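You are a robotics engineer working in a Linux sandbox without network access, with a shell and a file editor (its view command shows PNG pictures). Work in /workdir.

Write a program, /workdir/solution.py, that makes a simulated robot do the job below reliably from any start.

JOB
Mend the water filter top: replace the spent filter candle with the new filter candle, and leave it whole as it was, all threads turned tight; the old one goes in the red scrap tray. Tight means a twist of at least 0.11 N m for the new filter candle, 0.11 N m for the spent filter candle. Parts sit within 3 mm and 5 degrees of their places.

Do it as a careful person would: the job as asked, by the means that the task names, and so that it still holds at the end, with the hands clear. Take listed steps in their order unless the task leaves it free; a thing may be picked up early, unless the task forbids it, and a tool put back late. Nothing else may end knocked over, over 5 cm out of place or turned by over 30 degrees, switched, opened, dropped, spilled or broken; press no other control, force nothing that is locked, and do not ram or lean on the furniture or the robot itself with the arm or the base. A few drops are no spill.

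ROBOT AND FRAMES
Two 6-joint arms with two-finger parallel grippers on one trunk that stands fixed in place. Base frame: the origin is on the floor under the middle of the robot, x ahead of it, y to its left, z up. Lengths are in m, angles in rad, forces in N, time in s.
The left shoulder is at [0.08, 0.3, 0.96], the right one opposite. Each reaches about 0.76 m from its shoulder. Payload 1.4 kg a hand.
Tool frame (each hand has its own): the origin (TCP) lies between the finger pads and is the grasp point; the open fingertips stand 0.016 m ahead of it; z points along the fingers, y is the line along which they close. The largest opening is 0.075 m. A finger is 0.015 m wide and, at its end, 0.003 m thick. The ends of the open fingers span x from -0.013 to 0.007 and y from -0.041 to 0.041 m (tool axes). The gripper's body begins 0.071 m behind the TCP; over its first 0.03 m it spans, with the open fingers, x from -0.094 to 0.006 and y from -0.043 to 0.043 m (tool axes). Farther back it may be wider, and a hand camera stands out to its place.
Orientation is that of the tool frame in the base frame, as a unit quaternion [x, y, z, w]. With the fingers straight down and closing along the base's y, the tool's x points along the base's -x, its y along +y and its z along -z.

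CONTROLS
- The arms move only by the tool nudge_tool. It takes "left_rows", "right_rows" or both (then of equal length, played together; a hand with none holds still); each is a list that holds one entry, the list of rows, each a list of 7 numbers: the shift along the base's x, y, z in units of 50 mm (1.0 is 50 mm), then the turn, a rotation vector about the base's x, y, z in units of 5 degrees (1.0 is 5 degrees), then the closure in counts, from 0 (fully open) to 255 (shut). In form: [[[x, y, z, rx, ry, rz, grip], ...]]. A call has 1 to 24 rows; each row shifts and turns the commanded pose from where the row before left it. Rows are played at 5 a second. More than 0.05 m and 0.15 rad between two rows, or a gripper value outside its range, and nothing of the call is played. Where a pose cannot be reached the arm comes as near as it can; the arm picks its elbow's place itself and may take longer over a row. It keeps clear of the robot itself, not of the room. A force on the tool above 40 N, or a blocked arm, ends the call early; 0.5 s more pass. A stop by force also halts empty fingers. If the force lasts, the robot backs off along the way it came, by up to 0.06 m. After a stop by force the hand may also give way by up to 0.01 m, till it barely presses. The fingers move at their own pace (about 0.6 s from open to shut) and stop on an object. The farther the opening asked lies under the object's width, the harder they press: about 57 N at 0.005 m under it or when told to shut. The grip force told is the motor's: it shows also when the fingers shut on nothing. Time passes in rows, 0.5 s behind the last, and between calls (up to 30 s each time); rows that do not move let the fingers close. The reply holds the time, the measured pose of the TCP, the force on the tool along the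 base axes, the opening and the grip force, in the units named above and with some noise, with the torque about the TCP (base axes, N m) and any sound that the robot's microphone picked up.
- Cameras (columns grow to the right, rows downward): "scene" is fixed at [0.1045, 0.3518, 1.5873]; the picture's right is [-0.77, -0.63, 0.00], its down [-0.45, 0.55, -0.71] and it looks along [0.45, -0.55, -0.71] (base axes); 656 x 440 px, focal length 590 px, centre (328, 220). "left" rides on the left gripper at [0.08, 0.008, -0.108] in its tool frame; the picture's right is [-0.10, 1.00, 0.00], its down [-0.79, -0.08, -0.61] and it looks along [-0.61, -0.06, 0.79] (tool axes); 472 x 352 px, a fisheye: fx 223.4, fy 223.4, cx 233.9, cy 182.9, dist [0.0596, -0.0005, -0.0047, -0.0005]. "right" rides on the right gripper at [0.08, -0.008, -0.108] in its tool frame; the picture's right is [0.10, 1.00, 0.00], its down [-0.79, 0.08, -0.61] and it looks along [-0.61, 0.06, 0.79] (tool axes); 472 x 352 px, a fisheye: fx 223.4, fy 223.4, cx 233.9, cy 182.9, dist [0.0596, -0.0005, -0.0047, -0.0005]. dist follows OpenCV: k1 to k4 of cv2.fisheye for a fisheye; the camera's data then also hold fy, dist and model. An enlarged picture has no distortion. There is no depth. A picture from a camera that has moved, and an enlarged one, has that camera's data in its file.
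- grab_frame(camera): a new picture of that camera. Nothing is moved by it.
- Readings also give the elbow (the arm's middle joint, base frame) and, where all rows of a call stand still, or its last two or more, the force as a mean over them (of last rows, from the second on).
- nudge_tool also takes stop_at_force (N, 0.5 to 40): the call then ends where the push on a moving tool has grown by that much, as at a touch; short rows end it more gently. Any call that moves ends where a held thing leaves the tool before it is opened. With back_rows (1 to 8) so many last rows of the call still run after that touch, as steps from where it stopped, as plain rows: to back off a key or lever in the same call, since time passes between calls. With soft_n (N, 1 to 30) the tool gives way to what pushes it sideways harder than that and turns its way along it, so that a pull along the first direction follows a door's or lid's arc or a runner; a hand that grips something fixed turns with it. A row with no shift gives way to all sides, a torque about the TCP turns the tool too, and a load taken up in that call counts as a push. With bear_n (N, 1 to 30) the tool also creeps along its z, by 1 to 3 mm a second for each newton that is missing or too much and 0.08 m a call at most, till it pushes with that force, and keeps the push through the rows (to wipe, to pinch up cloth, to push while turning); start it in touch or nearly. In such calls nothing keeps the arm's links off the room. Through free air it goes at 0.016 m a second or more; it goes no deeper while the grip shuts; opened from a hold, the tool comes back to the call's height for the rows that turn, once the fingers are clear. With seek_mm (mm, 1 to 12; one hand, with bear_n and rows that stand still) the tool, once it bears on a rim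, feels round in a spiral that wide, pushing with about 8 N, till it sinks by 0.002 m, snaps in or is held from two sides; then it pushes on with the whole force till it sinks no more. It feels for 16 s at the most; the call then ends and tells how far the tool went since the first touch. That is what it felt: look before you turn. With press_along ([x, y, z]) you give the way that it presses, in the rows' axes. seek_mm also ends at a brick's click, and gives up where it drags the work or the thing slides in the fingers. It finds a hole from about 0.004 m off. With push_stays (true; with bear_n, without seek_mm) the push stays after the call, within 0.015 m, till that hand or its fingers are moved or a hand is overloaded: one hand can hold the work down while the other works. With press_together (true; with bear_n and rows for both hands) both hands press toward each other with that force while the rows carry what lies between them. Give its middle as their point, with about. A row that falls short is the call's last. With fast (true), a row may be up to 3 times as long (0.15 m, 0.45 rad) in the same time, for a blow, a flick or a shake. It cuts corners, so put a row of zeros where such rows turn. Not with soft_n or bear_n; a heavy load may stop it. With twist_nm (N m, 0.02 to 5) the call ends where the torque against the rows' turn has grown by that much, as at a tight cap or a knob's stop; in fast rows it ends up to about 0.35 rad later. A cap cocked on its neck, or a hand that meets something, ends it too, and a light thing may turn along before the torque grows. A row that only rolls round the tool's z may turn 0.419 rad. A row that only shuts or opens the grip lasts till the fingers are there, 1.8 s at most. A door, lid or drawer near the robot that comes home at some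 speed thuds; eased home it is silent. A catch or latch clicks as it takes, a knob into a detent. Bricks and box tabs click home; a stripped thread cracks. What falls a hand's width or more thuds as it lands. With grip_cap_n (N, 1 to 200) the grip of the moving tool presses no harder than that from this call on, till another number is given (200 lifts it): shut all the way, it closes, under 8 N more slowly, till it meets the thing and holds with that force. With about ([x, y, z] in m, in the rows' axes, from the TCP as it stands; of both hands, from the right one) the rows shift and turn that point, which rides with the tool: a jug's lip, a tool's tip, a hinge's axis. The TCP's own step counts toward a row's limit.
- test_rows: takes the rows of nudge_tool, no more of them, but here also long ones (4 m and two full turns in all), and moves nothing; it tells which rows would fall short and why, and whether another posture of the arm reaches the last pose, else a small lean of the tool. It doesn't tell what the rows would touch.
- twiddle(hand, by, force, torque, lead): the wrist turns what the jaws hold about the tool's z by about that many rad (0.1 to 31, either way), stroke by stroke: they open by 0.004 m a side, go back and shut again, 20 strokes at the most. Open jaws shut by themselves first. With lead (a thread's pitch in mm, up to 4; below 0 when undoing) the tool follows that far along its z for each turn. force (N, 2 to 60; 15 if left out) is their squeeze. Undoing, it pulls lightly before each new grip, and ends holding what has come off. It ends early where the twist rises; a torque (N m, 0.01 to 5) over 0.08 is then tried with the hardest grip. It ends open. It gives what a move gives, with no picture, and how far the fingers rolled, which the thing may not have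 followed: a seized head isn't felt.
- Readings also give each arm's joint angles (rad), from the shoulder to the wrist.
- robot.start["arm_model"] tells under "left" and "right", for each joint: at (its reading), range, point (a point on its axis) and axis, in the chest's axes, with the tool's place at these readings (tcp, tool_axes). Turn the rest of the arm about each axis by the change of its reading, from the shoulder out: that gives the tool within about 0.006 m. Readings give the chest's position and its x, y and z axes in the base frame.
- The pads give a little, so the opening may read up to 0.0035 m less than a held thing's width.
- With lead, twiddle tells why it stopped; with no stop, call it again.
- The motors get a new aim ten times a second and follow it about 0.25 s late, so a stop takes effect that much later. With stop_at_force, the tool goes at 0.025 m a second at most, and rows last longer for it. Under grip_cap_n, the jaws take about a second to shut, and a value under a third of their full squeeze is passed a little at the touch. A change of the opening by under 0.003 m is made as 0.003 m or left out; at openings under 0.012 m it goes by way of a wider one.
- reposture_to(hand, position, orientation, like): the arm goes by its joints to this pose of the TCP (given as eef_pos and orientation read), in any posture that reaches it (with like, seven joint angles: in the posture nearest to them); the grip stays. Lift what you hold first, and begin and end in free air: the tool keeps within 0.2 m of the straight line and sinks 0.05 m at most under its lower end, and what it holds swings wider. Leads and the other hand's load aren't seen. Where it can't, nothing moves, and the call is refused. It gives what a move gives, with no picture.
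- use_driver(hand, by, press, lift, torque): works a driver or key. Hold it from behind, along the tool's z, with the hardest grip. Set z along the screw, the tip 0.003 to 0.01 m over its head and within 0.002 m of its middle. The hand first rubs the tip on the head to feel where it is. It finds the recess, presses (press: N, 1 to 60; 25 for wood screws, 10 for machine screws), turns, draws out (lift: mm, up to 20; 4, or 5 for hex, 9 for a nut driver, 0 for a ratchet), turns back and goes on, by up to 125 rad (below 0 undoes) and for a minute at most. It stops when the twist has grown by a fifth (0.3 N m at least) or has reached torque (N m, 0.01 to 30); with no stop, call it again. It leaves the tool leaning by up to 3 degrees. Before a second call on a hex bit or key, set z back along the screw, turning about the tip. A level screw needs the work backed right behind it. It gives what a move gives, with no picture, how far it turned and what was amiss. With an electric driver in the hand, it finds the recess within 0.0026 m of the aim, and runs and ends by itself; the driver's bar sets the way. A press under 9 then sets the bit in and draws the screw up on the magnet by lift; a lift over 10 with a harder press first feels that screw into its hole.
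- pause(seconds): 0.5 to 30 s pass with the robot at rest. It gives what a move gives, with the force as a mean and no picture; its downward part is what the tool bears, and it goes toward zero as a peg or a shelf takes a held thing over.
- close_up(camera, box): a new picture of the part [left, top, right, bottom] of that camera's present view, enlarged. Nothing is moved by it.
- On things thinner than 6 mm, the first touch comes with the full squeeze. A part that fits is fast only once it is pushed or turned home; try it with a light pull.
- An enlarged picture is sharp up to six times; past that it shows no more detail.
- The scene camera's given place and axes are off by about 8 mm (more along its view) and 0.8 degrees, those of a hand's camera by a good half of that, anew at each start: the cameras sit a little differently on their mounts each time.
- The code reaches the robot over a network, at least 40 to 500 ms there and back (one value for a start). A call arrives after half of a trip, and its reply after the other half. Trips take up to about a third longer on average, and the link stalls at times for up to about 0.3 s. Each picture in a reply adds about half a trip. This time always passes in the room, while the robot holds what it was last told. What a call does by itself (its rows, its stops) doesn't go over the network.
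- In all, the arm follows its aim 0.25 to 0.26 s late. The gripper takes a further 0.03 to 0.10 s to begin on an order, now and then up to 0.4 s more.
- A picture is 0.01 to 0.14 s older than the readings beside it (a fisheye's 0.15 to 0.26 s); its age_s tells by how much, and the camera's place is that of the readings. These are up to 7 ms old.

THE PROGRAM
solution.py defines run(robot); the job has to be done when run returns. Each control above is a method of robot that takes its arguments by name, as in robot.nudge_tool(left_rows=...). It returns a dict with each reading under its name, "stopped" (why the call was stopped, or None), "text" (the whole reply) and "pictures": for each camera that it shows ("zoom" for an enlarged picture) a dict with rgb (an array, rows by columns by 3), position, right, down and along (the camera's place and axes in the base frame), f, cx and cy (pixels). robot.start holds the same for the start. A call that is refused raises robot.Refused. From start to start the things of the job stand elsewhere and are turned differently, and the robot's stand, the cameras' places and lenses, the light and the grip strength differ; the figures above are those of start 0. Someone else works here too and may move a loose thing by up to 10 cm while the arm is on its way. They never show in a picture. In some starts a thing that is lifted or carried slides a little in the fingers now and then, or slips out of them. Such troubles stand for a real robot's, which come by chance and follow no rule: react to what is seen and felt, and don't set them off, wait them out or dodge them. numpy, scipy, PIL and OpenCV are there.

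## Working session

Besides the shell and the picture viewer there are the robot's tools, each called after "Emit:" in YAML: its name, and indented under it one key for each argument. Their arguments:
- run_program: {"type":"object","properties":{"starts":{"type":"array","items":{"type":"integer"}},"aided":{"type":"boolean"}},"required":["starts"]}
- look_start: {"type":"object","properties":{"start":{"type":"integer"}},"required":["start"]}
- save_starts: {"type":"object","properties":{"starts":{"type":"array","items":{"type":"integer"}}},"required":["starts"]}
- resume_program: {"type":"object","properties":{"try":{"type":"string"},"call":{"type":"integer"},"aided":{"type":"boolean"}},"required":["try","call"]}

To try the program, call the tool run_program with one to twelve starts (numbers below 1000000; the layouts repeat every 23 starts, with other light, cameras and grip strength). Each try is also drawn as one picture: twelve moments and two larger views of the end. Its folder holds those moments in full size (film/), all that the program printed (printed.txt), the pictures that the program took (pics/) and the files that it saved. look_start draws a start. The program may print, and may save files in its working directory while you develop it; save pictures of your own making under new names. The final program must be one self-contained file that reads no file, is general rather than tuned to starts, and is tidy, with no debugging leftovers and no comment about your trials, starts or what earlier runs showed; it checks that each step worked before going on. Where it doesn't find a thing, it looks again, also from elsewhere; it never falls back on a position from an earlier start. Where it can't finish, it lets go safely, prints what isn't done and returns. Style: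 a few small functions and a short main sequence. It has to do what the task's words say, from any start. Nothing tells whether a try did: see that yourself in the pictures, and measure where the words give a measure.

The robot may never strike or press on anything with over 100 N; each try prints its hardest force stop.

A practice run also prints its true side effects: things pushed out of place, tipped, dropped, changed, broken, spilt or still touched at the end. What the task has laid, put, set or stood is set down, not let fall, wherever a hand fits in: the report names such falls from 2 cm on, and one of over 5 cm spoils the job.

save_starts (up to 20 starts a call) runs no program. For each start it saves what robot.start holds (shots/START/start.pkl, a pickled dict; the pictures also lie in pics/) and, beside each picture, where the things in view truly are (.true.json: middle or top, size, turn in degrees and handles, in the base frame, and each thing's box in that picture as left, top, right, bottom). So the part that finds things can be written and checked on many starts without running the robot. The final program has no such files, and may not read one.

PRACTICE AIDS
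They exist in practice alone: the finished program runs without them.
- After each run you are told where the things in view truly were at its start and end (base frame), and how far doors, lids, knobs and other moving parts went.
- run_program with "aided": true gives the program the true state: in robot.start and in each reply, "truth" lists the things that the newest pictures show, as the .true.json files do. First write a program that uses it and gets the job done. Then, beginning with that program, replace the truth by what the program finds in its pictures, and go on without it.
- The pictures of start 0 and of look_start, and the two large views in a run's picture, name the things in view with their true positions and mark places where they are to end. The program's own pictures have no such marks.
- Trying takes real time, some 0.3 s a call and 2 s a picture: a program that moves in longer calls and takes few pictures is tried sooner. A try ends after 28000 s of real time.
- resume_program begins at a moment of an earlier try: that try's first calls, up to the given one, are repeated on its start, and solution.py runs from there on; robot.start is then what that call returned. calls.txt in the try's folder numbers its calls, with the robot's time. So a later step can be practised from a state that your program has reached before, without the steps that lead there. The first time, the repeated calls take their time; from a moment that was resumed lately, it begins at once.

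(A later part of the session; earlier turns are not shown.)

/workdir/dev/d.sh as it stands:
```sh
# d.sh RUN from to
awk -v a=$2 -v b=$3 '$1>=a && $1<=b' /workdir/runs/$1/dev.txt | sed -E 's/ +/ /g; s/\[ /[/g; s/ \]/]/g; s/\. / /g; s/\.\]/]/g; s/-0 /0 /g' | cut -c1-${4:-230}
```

```bash
cd /workdir; for s in 23 24 25 26 27 28 29 30 31 32 33 34; do echo "== $s"; cat runs/012_start$s/printed.txt | cut -c1-200; done; bash dev/d.sh 012_start28 0 1000 190 | head -170
```

```text
== 23
unscrew: the fingers missed the spent candle
unscrew: the spent candle is not to be found
unscrew: the spent candle is not to be found
Not done: the spent candle is not to be found
calls 216 pictures 30 time 315.3 real 813
== 24
scrap: the scrap tray is not to be found
scrap: the scrap tray is not to be found
scrap: the scrap tray is not to be found
Not done: the scrap tray is not to be found
calls 213 pictures 33 time 283.0 real 709
== 25
lift_out: the fingers missed the lid
lift_out: stopped in row 11 (right hand): the force on the tool passed its limit at 44 N (the readings are from after the stop); the commanded pose is now the measured one
scrap: the spent candle has not stayed where it was put
scrap: the fingers missed the spent candle
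scrap: the spent candle is not to be found
Not done: the spent candle is not to be found
calls 306 pictures 39 time 389.2 real 953
== 26
refit: the lid does not sit right
refit: the lid does not sit right
calls 822 pictures 99 time 1193.9 real 2823
== 27
refit: the candle cage does not go down
refit: the candle cage has not stayed where it was put
refit: the candle cage is not to be found
Not done: the candle cage is not to be found
calls 577 pictures 57 time 903.3 real 2425
== 28
refit: the strainer dish does not sit right
calls 653 pictures 81 time 1103.9 real 2591
== 29
lift_out: the lid has not stayed where it was put
lift_out: the lid is not where it was
lift_out: the lid is not where it was
Not done: the lid is not where it was
calls 132 pictures 27 time 199.7 real 435
== 30
screw_in: stopped in row 4 (right hand): the held thing left the tool; the commanded pose is now the measured one
screw_in: the new candle is not to be found
screw_in: the new candle is not to be found
Not done: the new candle is not to be found
calls 294 pictures 46 time 450.3 real 1168
== 31
screw_in: the new candle is not where it was
screw_in: the new candle is not where it was
screw_in: the new candle is not where it was
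Not done: the new candle is not where it was
calls 262 pictures 41 time 389.3 real 947
== 32
refit: the strainer dish does not sit right
refit: the lid does not sit right
refit: the lid does not sit right
refit: the lid does not sit right
Not done: the lid does not sit right
calls 1111 pictures 119 time 1391.3 real 3674
== 33
calls 538 pictures 67 time 773.9 real 1846
== 34
screw_in: the new candle is not where it was
calls 465 pictures 61 time 748.9 real 1756
2 1 calibrate right True [80.2 -10.3 -106.1]
7 8 calibrate right True [-0.2 0 0 -2.3 -0.5 -0.7] [-509.8 99.9 -746.6]
10 14 calibrate right True [0.8 -0.6 -0.1 -1.3 -0.3 0.1] [-505.9 100.9 -748]
13 22 calibrate right True [1.3 -0.7 -0.1 -1.2 -0.1 0.6] [-504.7 99.9 -747.7]
17 29 survey.find SEE scrap t 0.28 [30.3 65.2 12.9] tilt [1 0.8] T[-87 128 15] y-80 t0 
17 29 survey.find SEE scrap t 0.85 [-95.3 136.5 8.5] tilt [-0.7 -3.9] T[-87 128 15] y-80 t0 
21 37 survey.find.find SEE scrap t 0.93 [-95.4 133.7 6.5] tilt [0.4 -2.1] T[-87 128 15] y-80 t0 
25 44 survey.find SEE lid 0.89 [-0.2 -197 142.4] tilt [0.3 -0.5] T[0 -200 142] y-90 t0 T[0 -200 61] y-90 t0
29 49 lift_out.take.find SEE lid 0.94 [-1 -197.3 142] tilt [0 -0.5] T[0 -200 142] y-90 t0 T[0 -200 61] y-90 t0
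37 61 lift_out.take.pick SEE lid 0.89 [0.2 -198.3 143.3] tilt [0 -0.5] T[0 -200 142] y-90 t0 T[0 -200 61] y-90 t0
43 71 lift_out.take.pick GRIP at [-5.7 -200.3 167.3] miss [1.3 1.7 1.4] e [0.1 0.3 -0.7 0.4 -0.3 0.1] F [1.8 -0.2 0] Tz 0.02 g25.5 off [-1.3 0 -1.3]
48 80 lift_out.set_aside.hover.check_hold SEE lid 0.87 [-138.7 -538.7 34.2] tilt [-0.5 -0.3] T[-147 -531 28] y-138 t1 
50 83 lift_out.set_aside.set_down.lower PUSH 2 at [-143.2 -537.5 48] miss [-0.9 1.6 -13.3] e [0.1 1.6 0.8 -1.8 0 0.1] F [-1.2 0.6 7.9] Tz 0.0 g25.5
51 85 lift_out.set_aside.set_down.lower RELAX [-142.1 -537.2 49.1] T[-147 -533 19] y-139 t4
55 89 lift_out.set_aside.set_down SEE lid 0.97 [-138.2 -539.5 25.2] tilt [0 -3] T[-147 -533 19] y-139 t4 
59 96 lift_out.take.find SEE straine 0.85 [-2.1 -197.7 123] tilt [-0.3 -0.3] T[0 -200 115] y-90 t0 T[0 -200 61] y-90 t0
63 102 lift_out.take.pick SEE straine 0.73 [-1 -197.6 123.5] tilt [-0.2 -0.7] T[0 -200 115] y-90 t0 T[0 -200 61] y-90 t0
65 107 lift_out.take.pick GRIP at [-4.9 -198 128] miss [-0.7 0.4 1.4] e [0.1 -0.2 0 0.1 0 -0.2] F [-0.3 0.3 1.6] Tz 0.0 g52.9 off [0.7 0 -1.4]
70 114 lift_out.set_aside.hover.check_hold SEE straine 0.70 [-129.3 -340.3 34.9] tilt [0.1 -0.2] T[-133 -335 27] y-114 t0 
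72 118 lift_out.set_aside.set_down.lower PUSH 2 at [-137.3 -336.8 21.9] miss [3.3 -1.2 -1.4] e [0.1 0.3 0.3 -1.5 0 -0.1] F [-0.5 -0.1 6.2] Tz -0.01 g52.9
73 120 lift_out.set_aside.set_down.lower RELAX [-137.1 -336.9 22.3] T[-137 -333 10] y-114 t0
77 124 lift_out.set_aside.set_down SEE straine 0.67 [-133.6 -338.9 18.1] tilt [-0.5 -0] T[-137 -333 10] y-114 t0 
81 131 lift_out.take.find SEE candle 0.89 [-1.4 -197 58.5] tilt [-0.6 -0.5] T[0 -200 57] y-90 t0 T[0 -200 61] y-90 t0
85 137 lift_out.take.pick SEE candle 0.77 [1.4 -197.6 57.4] tilt [-1.2 -0.5] T[0 -200 57] y-90 t0 T[0 -200 61] y-90 t0
88 144 lift_out.take.pick GRIP at [-5.3 -199.1 108.3] miss [1 0.9 -1.2] e [0.1 0.4 -0.3 0.1 0 0.2] F [0.2 0.2 0.4] Tz -0.01 g20.7 off [-1 0 1.2]
93 151 lift_out.set_aside.hover.check_hold SEE candle 0.77 [-138 -199.6 83.8] tilt [0.3 0.5] T[-138 -198 85] y-91 t1 T[0 -200 61] y-90 t0
95 155 lift_out.set_aside.set_down.lower PUSH 2 at [-147.2 -201.5 96.1] miss [1.8 1 -0.5] e [0.5 0.3 -0.1 -0.4 0.5 0.4] F [-0.2 -0.5 3.9] Tz 0.0 g20.7
96 157 lift_out.set_aside.set_down.lower RELAX [-147 -201.8 96.3] T[-142 -198 47] y-90 t0
100 161 lift_out.set_aside.set_down SEE candle 0.82 [-141.9 -200.4 46.3] tilt [0.2 -0.7] T[-142 -198 47] y-90 t0 T[0 -200 61] y-90 t0
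104 167 unscrew.take.find SEE spent c 0.87 [-0.9 -197.2 47.5] tilt [0.9 -0.2] T[0 -200 48] y-90 t0 T[0 -200 61] y-90 t0
108 173 unscrew.take.pick SEE spent c 0.72 [-0.5 -200.2 48.4] tilt [1.3 -0.1] T[0 -200 48] y-90 t0 T[0 -200 61] y-90 t0
111 178 unscrew.take.pick GRIP at [-4.6 -199.6 73.2] miss [0.7 -0.7 0.9] e [0 -0.1 -0.1 0 0 0.1] F [0.1 -0.7 1.9] Tz -0.01 g52.4 off [-0.6 0 -0.9]
112 182 unscrew.twist PUSH 12 at [-2.2 -204.3 72.3] miss [0.9 0.3 0.9] e [0.1 -0.1 0 -0.2 0.2 -0.2] F [-0.6 0.3 12.5] Tz -0.06 g52.4
113 184 unscrew.regrip RELAX [-1.5 -203.8 73.5] T[0 -200 48] y-1 t0
117 194 unscrew.regrip GRIP at [0 -194.7 77.3] miss [-1.5 -0.2 -0.2] e [0 -0.1 0.2 0 0 -0.4] F [-0.2 -1.1 0.4] Tz -0.01 g52.4 off [-0.2 0 0.2]
119 201 unscrew.twist PUSH 2 at [-1.6 -205.1 77.9] miss [0 2 -0.6] e [0.2 -0.5 1.1 -1.2 -0.2 -0.2] F [-1.2 0.3 3] Tz -0.04 g52.4
120 202 unscrew.regrip RELAX [-1.7 -205.9 78.4] T[0 -200 49] y179 t0
127 217 unscrew.regrip GRIP at [-0.3 -198.2 77.9] miss [-2.2 0.3 -0.8] e [0 -0.1 0.4 0 0.2 0.2] F [1.8 0.2 0] Tz 0.02 g52.1 off [0.3 0 0.8]
128 223 unscrew.twist PUSH 2 at [-2.3 -204.6 78.4] miss [-0.2 -1 -0.5] e [0.1 -0.3 0.6 -0.7 0.4 -0.5] F [-2.2 1 0.6] Tz -0.01 g52.1
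129 224 unscrew.regrip RELAX [-2.4 -204.4 78.7] T[-1 -200 50] y-2 t0
133 234 unscrew.regrip GRIP at [-1.5 -195.9 77.3] miss [-1.4 -0.3 -0.2] e [0 -0.4 0.8 -0.6 0 -0.4] F [-2.5 -0.7 -0.5] Tz 0.02 g52.1 off [-0.3 0 0.2]
135 242 unscrew.twist PUSH 2 at [-3.1 -205.1 77.8] miss [0.2 0.5 -0.5] e [0.1 -0.4 0.8 -0.9 -0.1 -0.1] F [-0.5 -0.1 2.2] Tz -0.01 g52.1
136 243 unscrew.regrip RELAX [-3.2 -204.3 78.1] T[-1 -200 51] y178 t0
143 257 unscrew.regrip.close_on MOVE short [-2.6 0.3 -1.3] [0 0.4 0.1] room 0.49 at [-1.1 -196.4 78.4] miss [-2.6 0.3 -1.3] e [0.1 -0.1 0.5 -0.1 0.1 -0.1] F [2.4 0 0] Tz 0.02 g65.0
144 259 unscrew.regrip GRIP at [-1.8 -196 76.2] miss [-1.9 -0.1 0.9] e [0 0 -0.3 0.6 0.1 -0.2] F [-1.3 -0.8 0.4] Tz -0.02 g52.4 off [-0.1 0 -0.9]
146 266 unscrew.twist PUSH 2 at [-3.6 -204.8 76.5] miss [0 0.6 -0.3] e [0.1 -0.4 0.8 -0.6 -0.1 -0.5] F [-1.4 0.8 1.9] Tz -0.04 g52.4
147 268 unscrew.regrip RELAX [-3.6 -204.8 76.9] T[-2 -200 52] y-2 t0
151 278 unscrew.regrip GRIP at [-2.2 -196.9 76] miss [-1.7 -0.1 1.2] e [0 -0.2 0.1 0.2 0 -0.1] F [-1.6 -0.8 1.4] Tz 0.01 g52.4 off [-0.1 0 -1.2]
153 285 unscrew.twist PUSH 2 at [-4.5 -203.2 76.9] miss [0.7 -1.8 -0.9] e [0 -0.4 0.8 -0.8 0.6 -0.8] F [-1.3 0.1 1.7] Tz -0.06 g52.4
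154 287 unscrew.comes_off RELAX [-4.4 -202.7 77] T[-3 -200 53] y177 t0
155 288 unscrew.comes_off PUSH at [-6.3 -202.7 78.6] miss [1.9 -0.1 10.4] e [0 -0.7 -1.3 1.6 0 -0.1] F [-1.2 -0.7 -7] Tz 0.0 g52.4
156 289 unscrew.regrip RELAX [-5.5 -202.6 77.7] T[-4 -200 54] y177 t0
160 300 unscrew.regrip GRIP at [-4.4 -194.2 76.4] miss [-2.1 0.2 0.8] e [0.1 -0.3 0.3 0.2 0.1 -0.2] F [-1.6 0.3 0.1] Tz 0.02 g52.4 off [0.2 0 -0.8]
162 307 unscrew.twist PUSH 2 at [-6.2 -205.9 76.9] miss [-0.3 4.1 -0.6] e [0.1 0.1 0 0.1 -1.1 -0.5] F [-1.8 0.6 1.8] Tz -0.01 g52.4
163 308 unscrew.comes_off RELAX [-6.1 -206 77.2] T[-4 -200 54] y-4 t1
164 310 unscrew.comes_off PUSH at [-10.6 -206 82.6] miss [4.5 0 6.7] e [0.1 -0.8 -0.2 -0.3 0 -0] F [0.2 0 -3.2] Tz -0.02 g52.4
169 319 scrap.find SEE scrap t 0.79 [-93.8 136.5 6.6] tilt [-0.1 -5.7] T[-87 128 15] y-80 t0 
174 327 scrap.hover.check_hold SEE spent c 0.66 [-91 140.1 76.4] tilt [-15.8 -15.3] T[-85 138 73] y-50 t22 
174 327 scrap SEE scrap t 0.94 [-92.8 136.1 14.9] tilt [-0.1 -1.9] T[-87 128 15] y-80 t0 
176 331 scrap.set_down.lower PUSH 2 at [-104.6 125.7 58.3] miss [-0.8 1 -4] e [0.1 0.6 0.1 -0.7 -0.2 0.1] F [-1.8 -0.8 3.8] Tz -0.04 g52.4
177 333 scrap.set_down.lower RELAX [-103.9 126.6 59.2] T[-86 135 38] y-50 t22
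181 337 scrap.set_down SEE spent c 0.52 [-95.5 139.1 42.3] tilt [-18.5 -15.8] T[-87 137 38] y-50 t22 
184 343 calibrate left True [75.9 10.6 -99.7]
189 350 calibrate left True [1 0.1 0 -0.5 3.3 -2.6] [-501.8 100.7 -742.8]
192 356 calibrate left True [1.1 0.2 0 -0.7 2.9 -2.6] [-500.6 103.2 -740.9]
195 363 calibrate left True [1.2 0.3 0 -0.8 3 -2.5] [-499.9 104.2 -739.8]
199 370 screw_in.hand_over.fetch.find SEE new can 0.86 [-13.2 303.7 29.5] tilt az34 el-5 T[-12 308 27] y-46 t95 
203 378 screw_in.hand_over.fetch.pick SEE new can 0.76 [-11.6 304.6 28.7] tilt az34 el-3 T[-12 308 27] y-46 t95 
206 384 screw_in.hand_over.fetch.pick GRIP at [-14.1 303 34.8] miss [-0.3 -0.3 0.5] e [-0.1 0 -0.1 0.2 -0.4 0.1] F [0.6 0.6 0.1] Tz 0.0 g51.5 off [0.5 0 0.5]
211 393 screw_in.hand_over.check_hold SEE new can 0.66 [-80.9 83.2 215.8] tilt az-90 el50 T[-80 90 211] y140 t41 
218 404 screw_in.hand_over.pick SEE new can 0.59 [-88.2 90.8 214.6] tilt az-90 el47 T[-81 90 210] y140 t41 
221 408 screw_in.hand_over.pick SEE new can 0.58 [-90.3 91.8 214.9] tilt az-91 el46 T[-81 91 210] y140 t42 
226 417 screw_in.hand_over.pick GRIP at [-96.3 72.4 232.6] miss [1.8 0.8 0] e [-0.1 0.6 -0.5 0 -0.4 -0] F [1.9 1 0.6] Tz 0.01 g50.1 off [-1.9 0 0.5]
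234 432 screw_in.follow_chamber.find SEE chamber 0.72 [-1.8 -195.7 59.2] tilt [-0.5 0.2] T[-4 -200 61] y-90 t0 
237 436 screw_in.start_thread.line_up.hover.check_hold SEE new can 0.59 [-3.5 -194.6 138.2] tilt [-0.3 0.4] T[-2 -196 136] y117 t3 T[-4 -200 61] y-90 t0
237 436 screw_in.start_thread.line_up SEE chamber 0.57 [-4.7 -198.7 60.2] tilt [1.6 -0.1] T[-4 -200 61] y-90 t0 
240 440 screw_in.start_thread.line_up.hover.check_hold SEE new can 0.55 [-6.8 -197.8 62.8] tilt [-0.4 0] T[-7 -197 61] y117 t3 T[-4 -200 61] y-90 t0
240 440 screw_in.start_thread.line_up SEE chamber 0.55 [-4.4 -200.3 60.8] tilt [1.3 -0.1] T[-4 -200 61] y-90 t0 
246 450 screw_in.start_thread.lower PUSH 2 at [-14.2 -199 83.5] miss [2.5 -1.4 -4.9] e [-0.2 0.5 0.4 -1.3 0 -0] F [-1.1 0.1 7.7] Tz 0.06 g50.1
247 452 screw_in.start_thread.lower RELAX [-14.1 -199.3 83.9] T[-8 -200 56] y117 t4
248 455 screw_in.start_thread.twist PUSH 5 at [-4.6 -195 80.9] miss [-1.4 0.7 -0.4] e [-0.1 0.4 -0.5 1 -0.3 0.9] F [-0.2 -0.8 4.6] Tz 0.04 g49.8
249 457 screw_in.start_thread.comes_off RELAX [-4.1 -195.1 81.4] T[-4 -201 54] y27 t0
250 458 screw_in.start_thread.comes_off PUSH at [-7.8 -194.6 83.6] miss [3.7 -0.5 9.8] e [0 -0.7 -1.1 0.8 0 0.2] F [0.4 -0.6 -6.8] Tz -0.05 g49.8
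251 460 screw_in.tighten.regrip RELAX [-8 -195.2 83] T[-9 -201 55] y27 t1
257 473 screw_in.tighten.regrip GRIP at [-9 -205.8 77.1] miss [0.8 0.5 0.1] e [0 0 0 -0.3 -0.2 0.1] F [-1.8 0.5 0.1] Tz -0.03 g50.4 off [-0.5 0 -0.1]
259 480 screw_in.tighten.twist PUSH 5 at [-7.7 -198.2 74.7] miss [-0.5 1.4 2.4] e [-0.1 -0.1 -0.1 0.5 -0.7 0.5] F [-2.5 -0.4 3.1] Tz 0.03 g50.4
260 482 screw_in.tighten.regrip RELAX [-7.3 -198.2 75.5] T[-8 -201 53] y-153 t0
264 492 screw_in.tighten.regrip GRIP at [-9.3 -206.9 75.9] miss [2.1 -0.6 1.2] e [0 -0.1 -0.1 -0.3 0 0.1] F [-0.9 0.1 1.3] Tz 0.0 g50.4 off [0.5 0 -1.2]
266 499 screw_in.tighten.twist PUSH 5 at [-7.2 -197.5 74.5] miss [0.1 -2.5 1.5] e [0 0 -0.3 0.5 0.9 0.6] F [-1.8 0.2 3.9] Tz 0.02 g50.4
267 500 screw_in.tighten.regrip RELAX [-6.9 -198.5 75.1] T[-7 -201 52] y27 t0
271 510 screw_in.tighten.regrip GRIP at [-7.9 -204.3 77.9] miss [1 -0.7 -0.7] e [-0.1 -0.1 0.5 -0.8 0.1 0.2] F [0.4 -0.4 1.3] Tz 0.02 g50.1 off [0.7 0 0.7]
273 518 screw_in.tighten.twist PUSH 5 at [-6.5 -198.6 75.9] miss [-0.3 0.9 1.9] e [0 0.1 -0.6 0.9 -0.5 0.9] F [0.5 0 3.9] Tz 0.02 g50.1
274 519 screw_in.tighten.regrip RELAX [-6.3 -199.9 76.5] T[-7 -201 51] y-153 t0
278 530 screw_in.tighten.regrip GRIP at [-6.6 -207.7 76.7] miss [0.6 0.1 0.4] e [0 -0.2 0.4 -0.7 -0.1 0.2] F [-5.3 1 0.4] Tz -0.04 g50.4 off [-0.1 0 -0.4]
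280 537 screw_in.tighten.twist PUSH 5 at [-5.6 -198.3 75.3] miss [-0.3 -1.2 1.4] e [-0.1 0.2 -0.6 1 0.1 0.8] F [-0.9 0.1 4.1] Tz 0.04 g50.1
281 538 screw_in.tighten.regrip RELAX [-5 -198.6 75.8] T[-5 -201 50] y27 t0
285 548 screw_in.tighten.regrip GRIP at [-5.3 -206.9 77] miss [0.8 0.4 0.1] e [0 -0.3 0.4 -0.7 0 0.1] F [0.5 0 1] Tz -0.03 g50.1 off [-0.4 0 -0.1]
287 556 screw_in.tighten.twist PUSH 5 at [-4.4 -197.7 74.9] miss [0 -0.4 2.1] e [-0.1 0.5 -1.2 1.5 -0.2 0.9] F [-0.1 -1.4 4.6] Tz 0.05 g50.1
288 557 screw_in.tighten.regrip RELAX [-3.6 -198.5 76] T[-4 -202 49] y-153 t0
292 567 screw_in.tighten.regrip GRIP at [-5.1 -208.3 76.8] miss [2.1 1.3 0.3] e [0.2 -0.1 0.2 -0.7 -0.1 0.2] F [-5.2 0.1 0.1] Tz -0.01 g50.1 off [-1.3 0 -0.3]
293 569 screw_in.tighten.twist PUSH 5 at [-5.4 -206.7 76.5] miss [1.8 -1.5 0.3] e [-0.2 -0.2 0.3 -0.7 0.2 0.4] F [0.5 -0.1 4.8] Tz 0.05 g50.1
294 570 screw_in.tighten.twist PUSH 5 at [-6 -207.9 76.4] miss [1.8 -0.3 0.4] e [0.1 0.1 -0.3 -0.2 0.2 0.1] F [3.8 -0.6 4.8] Tz 0.01 g50.1
295 572 screw_in.tighten.twist PUSH 5 at [-6.2 -206.4 76.1] miss [1.5 -1.7 0.7] e [-0.2 -0.1 0 -0.5 0.2 0.5] F [-0.8 0.1 3.3] Tz 0.06 g50.1
296 573 screw_in.tighten.twist PUSH 5 at [-6.6 -207.4 76.3] miss [1.4 -0.5 0.5] e [0 -0.2 0.1 -0.5 0.2 0.7] F [-0.2 0.7 5.1] Tz 0.03 g50.1
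297 574 screw_in.tighten.twist PUSH 5 at [-6.9 -207 76.2] miss [1.3 -0.6 0.6] e [-0.1 -0.2 0.3 -0.7 0.1 0.5] F [-1 0.9 2] Tz 0.06 g50.1
298 576 screw_in.tighten.twist PUSH 5 at [-7.4 -207 76.2] miss [1.3 -0.3 0.6] e [0.1 -0.2 0.2 -0.7 0.3 0.8] F [0.3 1.3 2.4] Tz 0.07 g50.1
299 577 screw_in.tighten.twist PUSH 5 at [-7.6 -205.2 76.1] miss [1 -1.7 0.7] e [-0.2 -0.4 0.7 -0.9 0 0.5] F [1.1 0.2 4.9] Tz 0.06 g50.1
300 579 screw_in.tighten.twist PUSH 5 at [-8.2 -205.9 76.1] miss [1.2 -0.6 0.7] e [0 -0.1 0.1 -0.4 0.2 0.5] F [2.6 0.4 3.7] Tz 0.06 g50.1
301 580 screw_in.tighten.twist PUSH 5 at [-8.3 -205.4 75.9] miss [0.9 -0.7 0.9] e [0.1 -0.3 0.2 -0.5 0.3 0.4] F [1.4 0.9 4.2] Tz 0.08 g50.1
302 582 screw_in.tighten.twist PUSH 5 at [-8.6 -203.6 75.9] miss [1 -2.1 0.9] e [-0.2 -0.3 0.3 -0.6 0.3 0.4] F [1.3 0.3 5.4] Tz 0.03 g50.1
303 583 screw_in.tighten.twist PUSH 5 at [-8.7 -204.3 75.9] miss [0.8 -0.9 0.9] e [0 -0.1 0.1 -0.2 0.2 0.3] F [0.8 0.1 3.8] Tz 0.05 g50.1
304 584 screw_in.tighten.twist PUSH 5 at [-8.8 -203.8 75.9] miss [0.7 -0.8 0.9] e [0 -0.1 0 -0.2 0.4 0.6] F [2.5 0.2 3.3] Tz 0.05 g50.1
305 586 screw_in.tighten.twist PUSH 5 at [-8.8 -202.2 75.7] miss [0.6 -1.9 1.1] e [-0.1 -0.1 0 -0.1 0.3 0.3] F [-0.2 -0.7 2.3] Tz 0.03 g50.1
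306 587 screw_in.tighten.twist PUSH 5 at [-8.9 -201.3 75.6] miss [0.6 -2.2 1.2] e [-0.2 -0.1 -0.1 0 0.4 0.2] F [1.4 -0.1 3.4] Tz 0.02 g50.1
307 589 screw_in.tighten.twist PUSH 5 at [-8.5 -202.3 75.8] miss [0.2 -0.7 1] e [0.1 -0.1 -0.1 0.1 0.4 0.4] F [-1.6 -0.6 0.3] Tz 0.07 g50.1
308 590 screw_in.tighten.twist PUSH 5 at [-8.8 -201 76] miss [0.5 -1.4 0.8] e [-0.1 -0.1 0 0 0.4 0.4] F [-1.2 0.3 -0.7] Tz 0.09 g50.1
309 591 screw_in.tighten.twist PUSH 5 at [-8.3 -200.5 75.8] miss [0.2 -1.4 1] e [-0.1 -0.1 0 0.1 0.3 0.3] F [-2.4 -0.3 -0.6] Tz 0.07 g50.1
310 593 screw_in.tighten.twist PUSH 5 at [-8.2 -200 75.8] miss [0.2 -1.3 1] e [-0.1 0 -0.3 0.3 0.4 0.5] F [0 0.5 0.1] Tz 0.06 g50.1
311 594 screw_in.tighten.twist PUSH 5 at [-8.2 -199.6 75.2] miss [0.3 -1.2 1.6] e [-0.1 -0.2 0.1 0.1 0.5 0.9] F [-3 -0.4 3.9] Tz 0.08 g50.1
312 596 screw_in.tighten.twist PUSH 5 at [-7.7 -199.1 75.3] miss [0.2 -1.2 1.5] e [0 -0.6 0.7 -0.6 0.7 0.9] F [-4.1 -1.2 3.2] Tz 0.14 g50.1
313 597 screw_in.tighten.twist PUSH 5 at [-7.4 -198 75.5] miss [0.2 -1.8 1.3] e [0 -0.3 0.1 0 0.6 1] F [2.6 -0.2 4.2] Tz 0.17 g50.1
314 598 screw_in.tighten.twist PUSH 5 at [-8.4 -197.8 76] miss [1.5 -1.6 0.8] e [-0.1 0.2 -0.5 0.4 0.5 1.1] F [-2.2 0.1 -0.9] Tz 0.21 g50.1
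315 600 screw_in.tighten.twist PUSH 5 at [-6.7 -197 75.5] miss [0.2 -2 1.3] e [0 -0.3 0.1 -0.1 0.8 1.5] F [-2.7 -1.3 4] Tz 0.23 g50.1
316 601 screw_in.tighten.twist PUSH 10 at [-6.9 -197.7 75.2] miss [0.6 -1.1 1.5] e [0.1 -0.1 -0.2 0.5 0.8 2.4] F [0.5 -0.3 6.5] Tz 0.29 g50.1
317 603 screw_in.tighten RELAX [-6.4 -198 76.1] T[-4 -201 48] y68 t0
323 612 refit.follow_chamber.find SEE chamber 0.68 [-5 -197.8 58.3] tilt [0.3 -0.4] T[-4 -201 61] y-97 t0 
327 618 refit.take.find SEE candle 0.93 [-144.2 -199.8 48.1] tilt [0.1 -0.5] T[-142 -198 47] y-90 t0 T[-4 -201 61] y-97 t0
332 625 refit.take.pick SEE candle 0.82 [-141.8 -199.8 46] tilt [0.2 -0.5] T[-142 -198 47] y-90 t0 T[-4 -201 61] y-97 t0
334 630 refit.take.pick GRIP at [-147.4 -200.5 96.4] miss [1.2 0.2 -0.5] e [0.1 0.2 0 -0.4 0.2 0.1] F [-0.7 0.4 1.7] Tz -0.01 g21.0 off [-1.2 0 0.5]
340 639 refit.line_up.hover.check_hold SEE candle 0.79 [-4.8 -197.2 144.2] tilt [-0.1 -0.2] T[-5 -199 144] y-90 t1 T[-4 -201 61] y-97 t0
340 639 refit.line_up SEE chamber 0.60 [-3.2 -198.6 59.4] tilt [1.3 -0.3] T[-4 -201 61] y-97 t0 
343 643 refit.line_up.hover.check_hold SEE candle 0.67 [-3.3 -198.5 86.2] tilt [-0.4 0.1] T[-4 -199 87] y-90 t1 T[-4 -201 61] y-97 t0
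343 643 refit.line_up SEE chamber 0.60 [-3.6 -199.6 60.8] tilt [1.3 0.4] T[-4 -201 61] y-97 t0 
347 650 refit.lower PUSH 2 at [-11.2 -200.9 108.4] miss [0 0.6 -1] e [0 0.2 -0.2 0.1 -0.2 -0.1] F [0.7 0.1 4.2] Tz 0.0 g21.0
348 652 refit.lower RELAX [-10.8 -200.1 108.7] T[-5 -201 57] y-91 t0
354 660 refit.find SEE candle 0.90 [-6 -198.5 58.5] tilt [-1 -0.2] T[-5 -201 57] y-91 t0 T[-4 -201 61] y-97 t0
358 665 refit.follow_chamber.find SEE chamber 0.57 [-3.7 -198.7 57.2] tilt [0.4 1.7] T[-4 -201 61] y-97 t0 
362 671 refit.take.find SEE straine 0.83 [-135 -335.8 18.7] tilt [-0.2 -0.3] T[-137 -333 10] y-114 t0 
367 678 refit.take.pick SEE straine 0.72 [-132.6 -337.1 17.9] tilt [-0.5 -0.2] T[-137 -333 10] y-114 t0 
369 683 refit.take.pick GRIP at [-138.2 -335.4 22.3] miss [1.3 0.2 1.5] e [0.1 -0.3 0 0 -0.2 0.1] F [-0.3 0.7 2.6] Tz 0.01 g52.9 off [-1.1 0 -1.5]
373 689 refit.find SEE chamber 0.50 [1.2 -199.9 62.6] tilt [0.2 1.8] T[-4 -201 61] y-97 t0 
376 694 refit.hover.check_hold SEE straine 0.71 [-5.9 -199 147.6] tilt [0.7 0.3] T[-6 -201 139] y-91 t1 T[-4 -201 61] y-97 t0
378 698 refit.lower PUSH 2 at [-10.8 -200.2 127.6] miss [0.7 -0.8 -1.6] e [0 0.2 0.3 -0.5 0 -0] F [0.8 0.6 6.5] Tz 0.03 g52.9
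379 699 refit.lower RELAX [-10.6 -200.6 128.1] T[-5 -201 115] y-91 t0
385 707 refit.find SEE straine 0.84 [-6.8 -198 123.2] tilt [-0.2 0.4] T[-5 -201 115] y-91 t0 T[-4 -201 61] y-97 t0
389 713 refit.pick SEE straine 0.71 [-4.8 -198.5 123.4] tilt [-0.2 -0.3] T[-5 -201 115] y-91 t0 T[-4 -201 61] y-97 t0
392 718 refit.pick GRIP at [-8.8 -199.7 128.4] miss [-0.6 1.2 0.9] e [0.2 -0.1 -0.1 0.3 0.1 -0] F [2.9 0.5 0.6] Tz 0.02 g52.9 off [0.6 0 -0.9]
398 727 refit.lower PUSH 2 at [-7.9 -200.5 128.3] miss [1.7 -0.2 -1.9] e [0 0.2 0.2 -0.8 0 0] F [0.1 -0.2 4.6] Tz 0.06 g52.9
399 728 refit.lower RELAX [-7.6 -199.8 128.4] T[-4 -201 115] y-91 t0
405 736 refit.find SEE straine 0.82 [-5.9 -198.1 123.3] tilt [-0.3 0.2] T[-4 -201 115] y-91 t0 T[-4 -200 61] y-97 t0
409 742 refit.pick SEE straine 0.69 [-4 -198.7 123.6] tilt [-0.3 -0.2] T[-4 -201 115] y-91 t0 T[-4 -200 61] y-97 t0
412 748 refit.pick GRIP at [-8.7 -197.9 128.6] miss [0.1 -0.8 0.8] e [-0.2 0.2 -0.6 0.6 -0.2 0.1] F [1 -0.7 -0.4] Tz -0.04 g52.9 off [-0.1 0 -0.9]
417 755 refit.lower MOVE short [1 0.6 3.1] [-0.2 0 0.2] room 0.79 at [-7.9 -201.5 135.3] miss [1 0.6 3.1] e [0.2 0.1 -0.7 0.7 0.2 -0] F [-1.1 0.7 -1.5] Tz 0.0 g52.9
418 756 refit.lower PUSH 2 at [-9.1 -200.4 128] miss [2.1 -0.5 -1.5] e [-0.1 0.1 0.3 -0.9 -0.1 -0] F [0.5 -2 6.2] Tz -0.01 g52.9
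419 758 refit.lower RELAX [-8.9 -200.6 128.5] T[-4 -202 115] y-91 t0
425 766 refit.find SEE straine 0.83 [-5.6 -199.3 123.3] tilt [-0.5 -0.5] T[-4 -202 115] y-91 t0 T[-4 -200 61] y-97 t0
433 777 refit.pick SEE straine 0.69 [-4.1 -200.2 123.3] tilt [-0.3 -0.5] T[-4 -202 115] y-91 t0 T[-4 -200 61] y-97 t0
437 784 refit.pick GRIP at [-7.9 -199.9 131.4] miss [-0.8 -0.4 -2.2] e [0 -0.1 0.5 -0.6 0.1 0.1] F [0 0.5 0.2] Tz 0.0 g52.9 off [0.9 0 2.2]
440 789 refit.lower PUSH 2 at [-8.7 -202.1 130.5] miss [2.2 0.6 -1] e [0.2 0.3 0 -0.5 0.1 -0] F [-0.1 -0.9 4.8] Tz 0.06 g52.9
441 790 refit.lower RELAX [-8.4 -202 131.1] T[-4 -201 115] y-91 t0
447 798 refit.find SEE straine 0.84 [-6.4 -198.8 123.4] tilt [-0.4 -0.7] T[-4 -201 115] y-91 t0 T[-4 -200 61] y-97 t0
451 804 refit.pick SEE straine 0.69 [-4.6 -199.6 123.3] tilt [-0.4 -0.7] T[-4 -201 115] y-91 t0 T[-4 -200 61] y-97 t0
457 814 refit.pick GRIP at [-9.1 -198.7 128.5] miss [-0.2 -1 0.7] e [-0.1 0.1 -0.3 0.3 -0.1 -0.1] F [2.3 -0.6 0.3] Tz 0.01 g52.9 off [0.2 0 -0.7]
461 820 refit.lower PUSH 2 at [-9.6 -200.1 128.5] miss [2.7 -1.3 -2] e [-0.1 0.2 0.2 -0.9 0.1 -0.3] F [-0.5 -0.8 4] Tz 0.04 g52.9
462 821 refit.lower RELAX [-9.2 -199.3 129] T[-5 -201 115] y-92 t0
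468 829 refit.find SEE straine 0.82 [-7 -197.9 123.6] tilt [-0.3 0.3] T[-5 -201 115] y-92 t0 T[-4 -200 61] y-97 t0
472 835 refit.pick SEE straine 0.69 [-5 -198.1 123] tilt [-0.3 -0.3] T[-5 -201 115] y-92 t0 T[-4 -200 61] y-97 t0
477 843 refit.pick.close_on MOVE short [-3.2 -0.3 0.4] [-0.4 0.7 -0] room 0.83 at [-6.5 -197.9 128.5] miss [-3.2 -0.3 0.4] e [0.1 -0.1 0 0.9 0.4 -0] F [-0.3 -0.8 1.3] Tz -0.04 g65.8
478 845 refit.pick GRIP at [-6.3 -198.2 127.8] miss [-3.3 0 1.1] e [0.1 -0.2 0 0.9 0.1 -0.1] F [-2.7 -0.3 0.4] Tz -0.02 g52.9 off [3.3 0 -1.1]
483 852 refit.set_aside.hover.check_hold SEE straine 0.67 [-127.4 -341.1 38.2] tilt [-0.4 -0.1] T[-132 -337 30] y-116 t0 
```

View /workdir/start0/pics/000_scene.png

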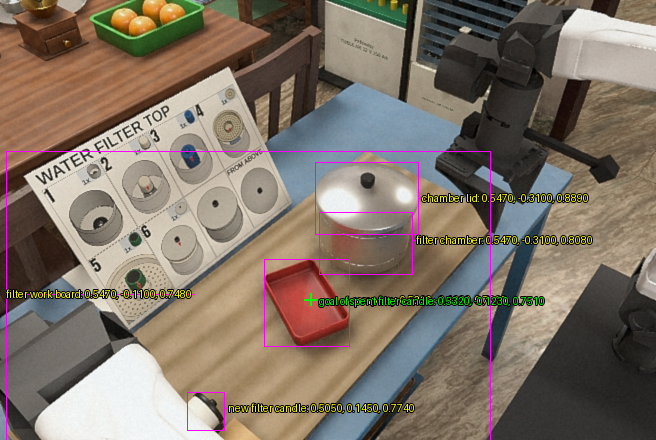

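```bash
cd /workdir; cat dev/lib.py; cat dev/fv.py; cat dev/mock.py; cat dev/tr.py
```

```text
import sys,pickle,glob,json,time
for f in sorted(glob.glob('/workdir/src/[a-d]_*.py')): exec(compile(open(f).read(),f,'exec'))
sys.path.insert(0,'/workdir/dev'); from cam import grid
np.set_printoptions(precision=4,suppress=True,linewidth=200)
class Pin(View):
    def __init__(s,p,camera):
        View.__init__(s,dict(p,dist=[0,0,0,0]),camera); s.lens=np.tan; s.usable[2:-2,2:-2]=1
class FakeArm:
    def __init__(s,m,g): s.mount=m; s.gap=lambda:g
def frame(p): T=np.eye(4); T[:3,:3]=np.transpose([p['right'],p['down'],p['along']]); T[:3,3]=p['position']; return T
def views(run):
    log=pickle.load(open(run+'/log.pkl','rb')); ex=pickle.load(open(run+'/extra.pkl','rb')); out={}; last={}
    for i,tag,side,C,m,g in ex['views']:
        p=list(log[i][2]['pictures'].values())[0]
        if side.startswith('zoom'):
            s=side[4:]; st=log[0][2] if 'left' in log[0][2]['pictures'] else pickle.load(open('/workdir/shots/'+run.split('start')[1]+'/start.pkl','rb')); full=st['pictures'][s]
            rd={}
            for e in log[:i]: rd.update(e[2])
            def rp(r): return pose(r[s+'_eef_pos'],Rotation.from_quat(r[s+'_orientation']).as_rotvec())
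            told=rp(rd)@inv(rp(st))@frame(full)
            v=Pin(p,C@inv(told)@frame(p) if told is not None else C)
        else: v=hide_hand(View(p,C),FakeArm(m,g))
        v.tag=f'{i} {tag} {side}'; v.mount=m; out[i]=v
    return out
def show(v,items,scale=2,crop=True,size=472):
    im=cv2.resize(v.rgb,None,fx=scale,fy=scale,interpolation=cv2.INTER_CUBIC); P=[]
    for part,T in items:
        S=inv(v.camera)@T; s=part.outline(inv(S)[:3,3]); px,ac=v.across(apply(S,s[:,:3]),s[:,3:6]@S[:3,:3].T); f,g=v.edges(px,ac,s[:,6:],2)
        ok=g&(norm(f-px)<1); se=v.sees(px)
        for p,o,e in zip(px,ok,se):
            if e: cv2.circle(im,tuple(((p+.5)*scale*16-8).astype(int)),12,(0,255,0) if o else (255,0,255),-1,cv2.LINE_AA,4); P.append(p)
    if crop and P:
        P=np.array(P)*scale; c=(P.min(0)+P.max(0))/2; h=max((P.max(0)-P.min(0)).max()/2+15,40); k=size/(2*h)
        im=cv2.warpAffine(im,np.array([[k,0,size/2-k*c[0]],[0,k,size/2-k*c[1]]]),(size,size),flags=cv2.INTER_LINEAR)
    cv2.putText(im,v.tag,(3,14),0,.5,(255,255,0)); return im
exec(open('/workdir/dev/lib.py').read())
# fv.py RUN cols size index...
ALL={t.name:t for t in(LID,DISH,CAGE,CHAMBER,SPENT,FRESH,TRAY)}
ims=[]; cols=int(sys.argv[1]); size=int(sys.argv[2])
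for a in sys.argv[3:]:
    if 'start' in a:
        run='/workdir/runs/'+a; V=views(run); F=pickle.load(open(run+'/extra.pkl','rb'))['fits']; continue
    i=int(a.rstrip('f')); v=V[i]; last={}
    for f in F:
        if f[0]==i: last[f[1]]=f
    v.tag='%d '%i+' '.join('%.2f'%f[3] for f in last.values())
    if a.endswith('f') or not last: ims.append(cv2.resize(show(v,[(ALL[n],f[2]) for n,f in last.items()],crop=False),(size*4//3,size),interpolation=cv2.INTER_AREA))
    else:
        for n,f in last.items():
            v.usable=np.unpackbits(f[5])[:v.usable.size].reshape(v.usable.shape); ims.append(show(v,[(ALL[n],f[2])],size=size))
grid(ims,cols,'/workdir/tmp/a.png')
import sys,pickle,json,glob,os
import numpy as np
from scipy.spatial.transform import Rotation
G={'__name__':'sol'}
for f in sorted(glob.glob('/workdir/src/[a-e]_*.py')): exec(compile(open(f).read(),f,'exec'),G)
globals().update({k:v for k,v in G.items() if k[0]!='_' and k!='run'})
import traceback
G['FRICTION']=FRICTION*0; G['STIFFNESS']=np.array([1e6]*5+[10])
class Refused(Exception): pass
def hand(gap):
    P=[]
    for s in(1,-1):
        for t in np.linspace(0,1,12):
            for x in np.linspace(.006,-.005-.06*t,5):
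                for y in (gap/2,gap/2+.003+.033*t*t): P.append([x,s*y,.016-.087*t])
    P+=[[x,y,z] for x in np.linspace(-.094,.006,10) for y in np.linspace(-.043,.043,7) for z in(-.071,-.1)]
    P+=[[x,y,z] for x in(.02,.04,.06,.08,.1) for y in(-.02,.02) for z in(-.1,-.13)]
    P+=[[-.044+.035*np.cos(a),.035*np.sin(a),z] for a in np.arange(0,6.2,1) for z in(-.13,-.17,-.22)]
    return np.array(P)
def stack(): return '.'.join(f.name for f in traceback.extract_stack() if f.filename.endswith(('e_job.py','d_parts.py')) and f.name not in('run','attempt'))
class Mock:
    Refused=Refused
    def __init__(s,B,tray,new):
        s.start=pickle.load(open('/workdir/shots/0/start.pkl','rb')); s.st={k:v for k,v in s.start.items() if k not in('pictures','arm_model')}; s.B=np.r_[B,.747]
        s.a={h:Arm(s,h,s.st) for h in('left','right')}
        for a in s.a.values(): a.errors[6:]=-s.B; a.held=None
        s.w={CHAMBER:pose((0,-.2,0)),TRAY:pose((*tray[:2],0),tray[2]*DEG*UP),FRESH:lying(np.r_[new[:2],0],new[2]*DEG)}
        for p in(LID,DISH,CAGE,SPENT): s.w[p]=pose((0,-.2,p.seat))
        s.thread={SPENT:1080.}; s.notes={}; s.n=0; s.tm={}; s.t1=0; s.pics=0
    def note(s,k,v):
        k=stack()+' '+k; s.notes[k]=max(s.notes.get(k,0),v)
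    def nudge_tool(s,**kw):
        s.n+=1
        for h,a in s.a.items():
            if h+'_rows' not in kw: continue
            rows=kw[h+'_rows'][0]; assert 1<=len(rows)<=24
            for k,r in enumerate(rows):
                d=np.array(r[:6])*np.repeat([.05,np.radians(5)],3)
                if np.linalg.norm(d[:3])>.05 or np.linalg.norm(d[3:])>.15: raise Refused(f'row {k+1}')
                a.command=stepped(a.command,d); before=a.where(); goal=pose(-s.B)@a.command; p=a.held
                if p and p in s.thread:
                    s.thread[p]-=step(before,goal)[5]/DEG
                    if s.thread[p]<0 and p is SPENT: del s.thread[p]
                    else: goal[2,3]=before[2,3]
                elif p:
                    c=goal@a.H; low=p.seat+.006*(p is FRESH) if norm(c[:2,3]-[0,-.2])<.02 else -.012*(abs(c[1,3])>.44)
                    if c[2,2]>.8 and c[2,3]<low: goal[2,3]+=low-c[2,3]
                q,room=a.solve(goal,a.joints())
                if room<-1e-3: s.note('short',-room)
                if p is FRESH and s.thread.get(p,0)>1080: q=q+[0,0,0,0,0,.025]; a.lag=1
                T=a.chain(q)[0]; s.st[h+'_joint angles']=list(np.insert(q,2,0)); s.st[h+'_eef_pos']=list(T[:3,3]); s.st[h+'_orientation']=list(Rotation.from_matrix(T[:3,:3]).as_quat())
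                gap=.075*(1-r[6]/255); W=a.where()
                if gap<.01 and not p:
                    for t,P in s.w.items():
                        c=apply(inv(P)@W@inv(PAD),np.zeros(3))
                        if isinstance(t,Part) and t.width and norm(c[:2])<.005 and (abs(c[2]-t.grip[2,3]+.008)<.005 or t in(FRESH,SPENT) and .025<c[2]<.06): a.held=p=t; a.H=inv(W)@P
                if gap>.01: a.held=p=None
                if p:
                    gap=p.width; s.w[p]=W@a.H
                    if p is FRESH and p not in s.thread and norm(s.w[p][:3,3]-[0,-.2,.0135])<.01: s.thread[p]=0
                s.st[h+'_finger_gap']=gap; s.st['time_s']+=.2
                P=apply(W,hand(gap))
                if p: P=np.vstack([P,apply(s.w[p],np.vstack([circle(*c,np.arange(12)*np.pi/6) for c in p.corners]))]); 
                n=len(hand(gap))
                r_=norm(P[:,:2]-[0,-.2]); m=(abs(r_-.084)<.005)&(P[:,2]<.126)
                if p in(LID,DISH) and norm(s.w[p][:2,3]-[0,-.2])<.006: m[n:]=0
                if m.any(): s.note('rim',.126-P[m,2].min())
                m=(P[:,0]>.18)&(abs(P[:,1])<.22)&(P[:,2]<.26)
                if m.any(): s.note('leaflet',P[m,0].max()-.18)
                m=(P[:,1]>.48)&(P[:,2]<.1)&(P[:,0]>-.08)
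                if m.any(): s.note('basket',P[m,1].max()-.48)
                if P[:n,2].min()<.002: s.note('floor',.002-P[:n,2].min())
                for t in(LID,DISH,CAGE,SPENT):
                    if t is p or t.name in CUR: continue
                    c=apply(inv(s.w[t]),P); m=(norm(c[:,:2])<t.radius+.003)&(c[:,2]>0)&(c[:,2]<t.height+.003)
                    if m.any() and norm(s.w[t][:2,3]-W[:2,3])>.03: s.note('hit '+t.name,t.height+.003-c[m,2].min())
                o=s.a['left' if h=='right' else 'right']; Q=apply(o.where(),hand(o.gap()))
                if norm(o.where()[:3,3]-W[:3,3])<.4:
                    from scipy.spatial.distance import cdist
                    d=cdist(P[:n],Q).min()
                    if d<.015: s.note('hands',.015-d)
        s.st['time_s']+=.8; k=stack().split('.')[0]; s.tm[k]=s.tm.get(k,0)+s.st['time_s']-s.t1; s.t1=s.st['time_s']
        return dict(s.st,pictures={},stopped=None)
    def grab_frame(s,camera): s.pics+=1; return {'pictures':{camera:s.start['pictures'][camera]},'stopped':None}
    def pause(s,**kw): s.st['time_s']+=1; return dict(s.st,pictures={},text='',stopped=None)
CUR=[]
def true_pose(thing,guess):
    T=M.w[thing]
    if thing is TRAY: return T
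    return min((T@pose(turn=a*DEG*UP) for a in range(0,360,1)),key=lambda A:-np.trace(A[:3,:3].T@guess[:3,:3]))
def vis(view,thing,T):
    S=inv(view.camera)@T; o=thing.outline(inv(S)[:3,3]); f=view.sees(view.pixels(apply(S,o[:,:3]))).mean()
    if f<.5: M.note('unseen '+thing.name,1-f)
    return f
def m_refine(view,thing,guess,doubt=None,reaches=None): T=true_pose(thing,guess); vis(view,thing,T); return T,.9
def m_search(view,thing,guesses):
    g=max(guesses,key=lambda g:g[:3,2]@M.w[thing][:3,2]); T=true_pose(thing,g); return T,.9*(vis(view,thing,T)>.25)
def m_board(arm,view): arm.errors[6:]=-M.B
G.update(refine=m_refine,search=m_search,find_board=m_board,calibrate_mount=lambda a,v:True,calibrate_joints=lambda a,v:True)
L=[((.547,-.11),(-.015,-.013,-24),(-.042,.255,13)),((.497,-.01),(.019,.076,-76),(-.019,.27,141)),((.497,-.01),(-.071,.124,47),(-.037,.309,96)),((.547,-.16),(-.045,.076,-179),(-.04,.215,-102)),((.547,-.16),(0,.052,7),(-.022,.328,-118)),((.497,-.11),(-.087,.128,-80),(-.013,.308,-46)),((.547,-.16),(.049,.012,-164),(-.049,.277,-151)),((.397,-.06),(.034,.049,131),(.011,.326,-18)),((.497,-.16),(-.004,-.012,-158),(.005,.224,17)),((.547,-.11),(-.07,.114,139),(-.002,.27,94)),((.547,-.01),(.05,.13,0),(.03,.22,90))]
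for i in map(int,sys.argv[1:]):
    B,t,n=L[i]; M=Mock(B,t,(n[0],n[1],n[2]+90)); G['run'](M)
    print('==',i,'time %.0f'%M.st['time_s'],'calls',M.n,'pics',M.pics,{t.name[:5]:(T[:3,3]*1000).round().tolist() for t,T in M.w.items() if t not in(TRAY,CHAMBER)})
    if i==0: print({k:round(v) for k,v in M.tm.items()})
    for k,v in M.notes.items(): print('   ',k,'%.3f'%v)
import pickle,sys,numpy as np
# tr.py RUN a b name...  : truth of things whenever it changes
L=pickle.load(open(f'/workdir/runs/{sys.argv[1]}/log.pkl','rb')); a,b=int(sys.argv[2]),int(sys.argv[3]); names=sys.argv[4:]
T={}; last=None
for i,(n,kw,rep,t) in enumerate(L):
    for x in rep.get('truth') or []: T[x['name']]=x
    if a<=i<=b and rep.get('truth'):
        B=np.array(T['filter work board']['centre'])
        s=' | '.join('%s %s y%d t%d'%(k[:8],((np.array(v['centre'])-B+[0,0,.001])*1000).round().astype(int),v['yaw'],v['tilt']) for nm in names for k,v in T.items() if k.startswith(nm))
        if s!=last: print(i,n[:5],s)
        last=s
```

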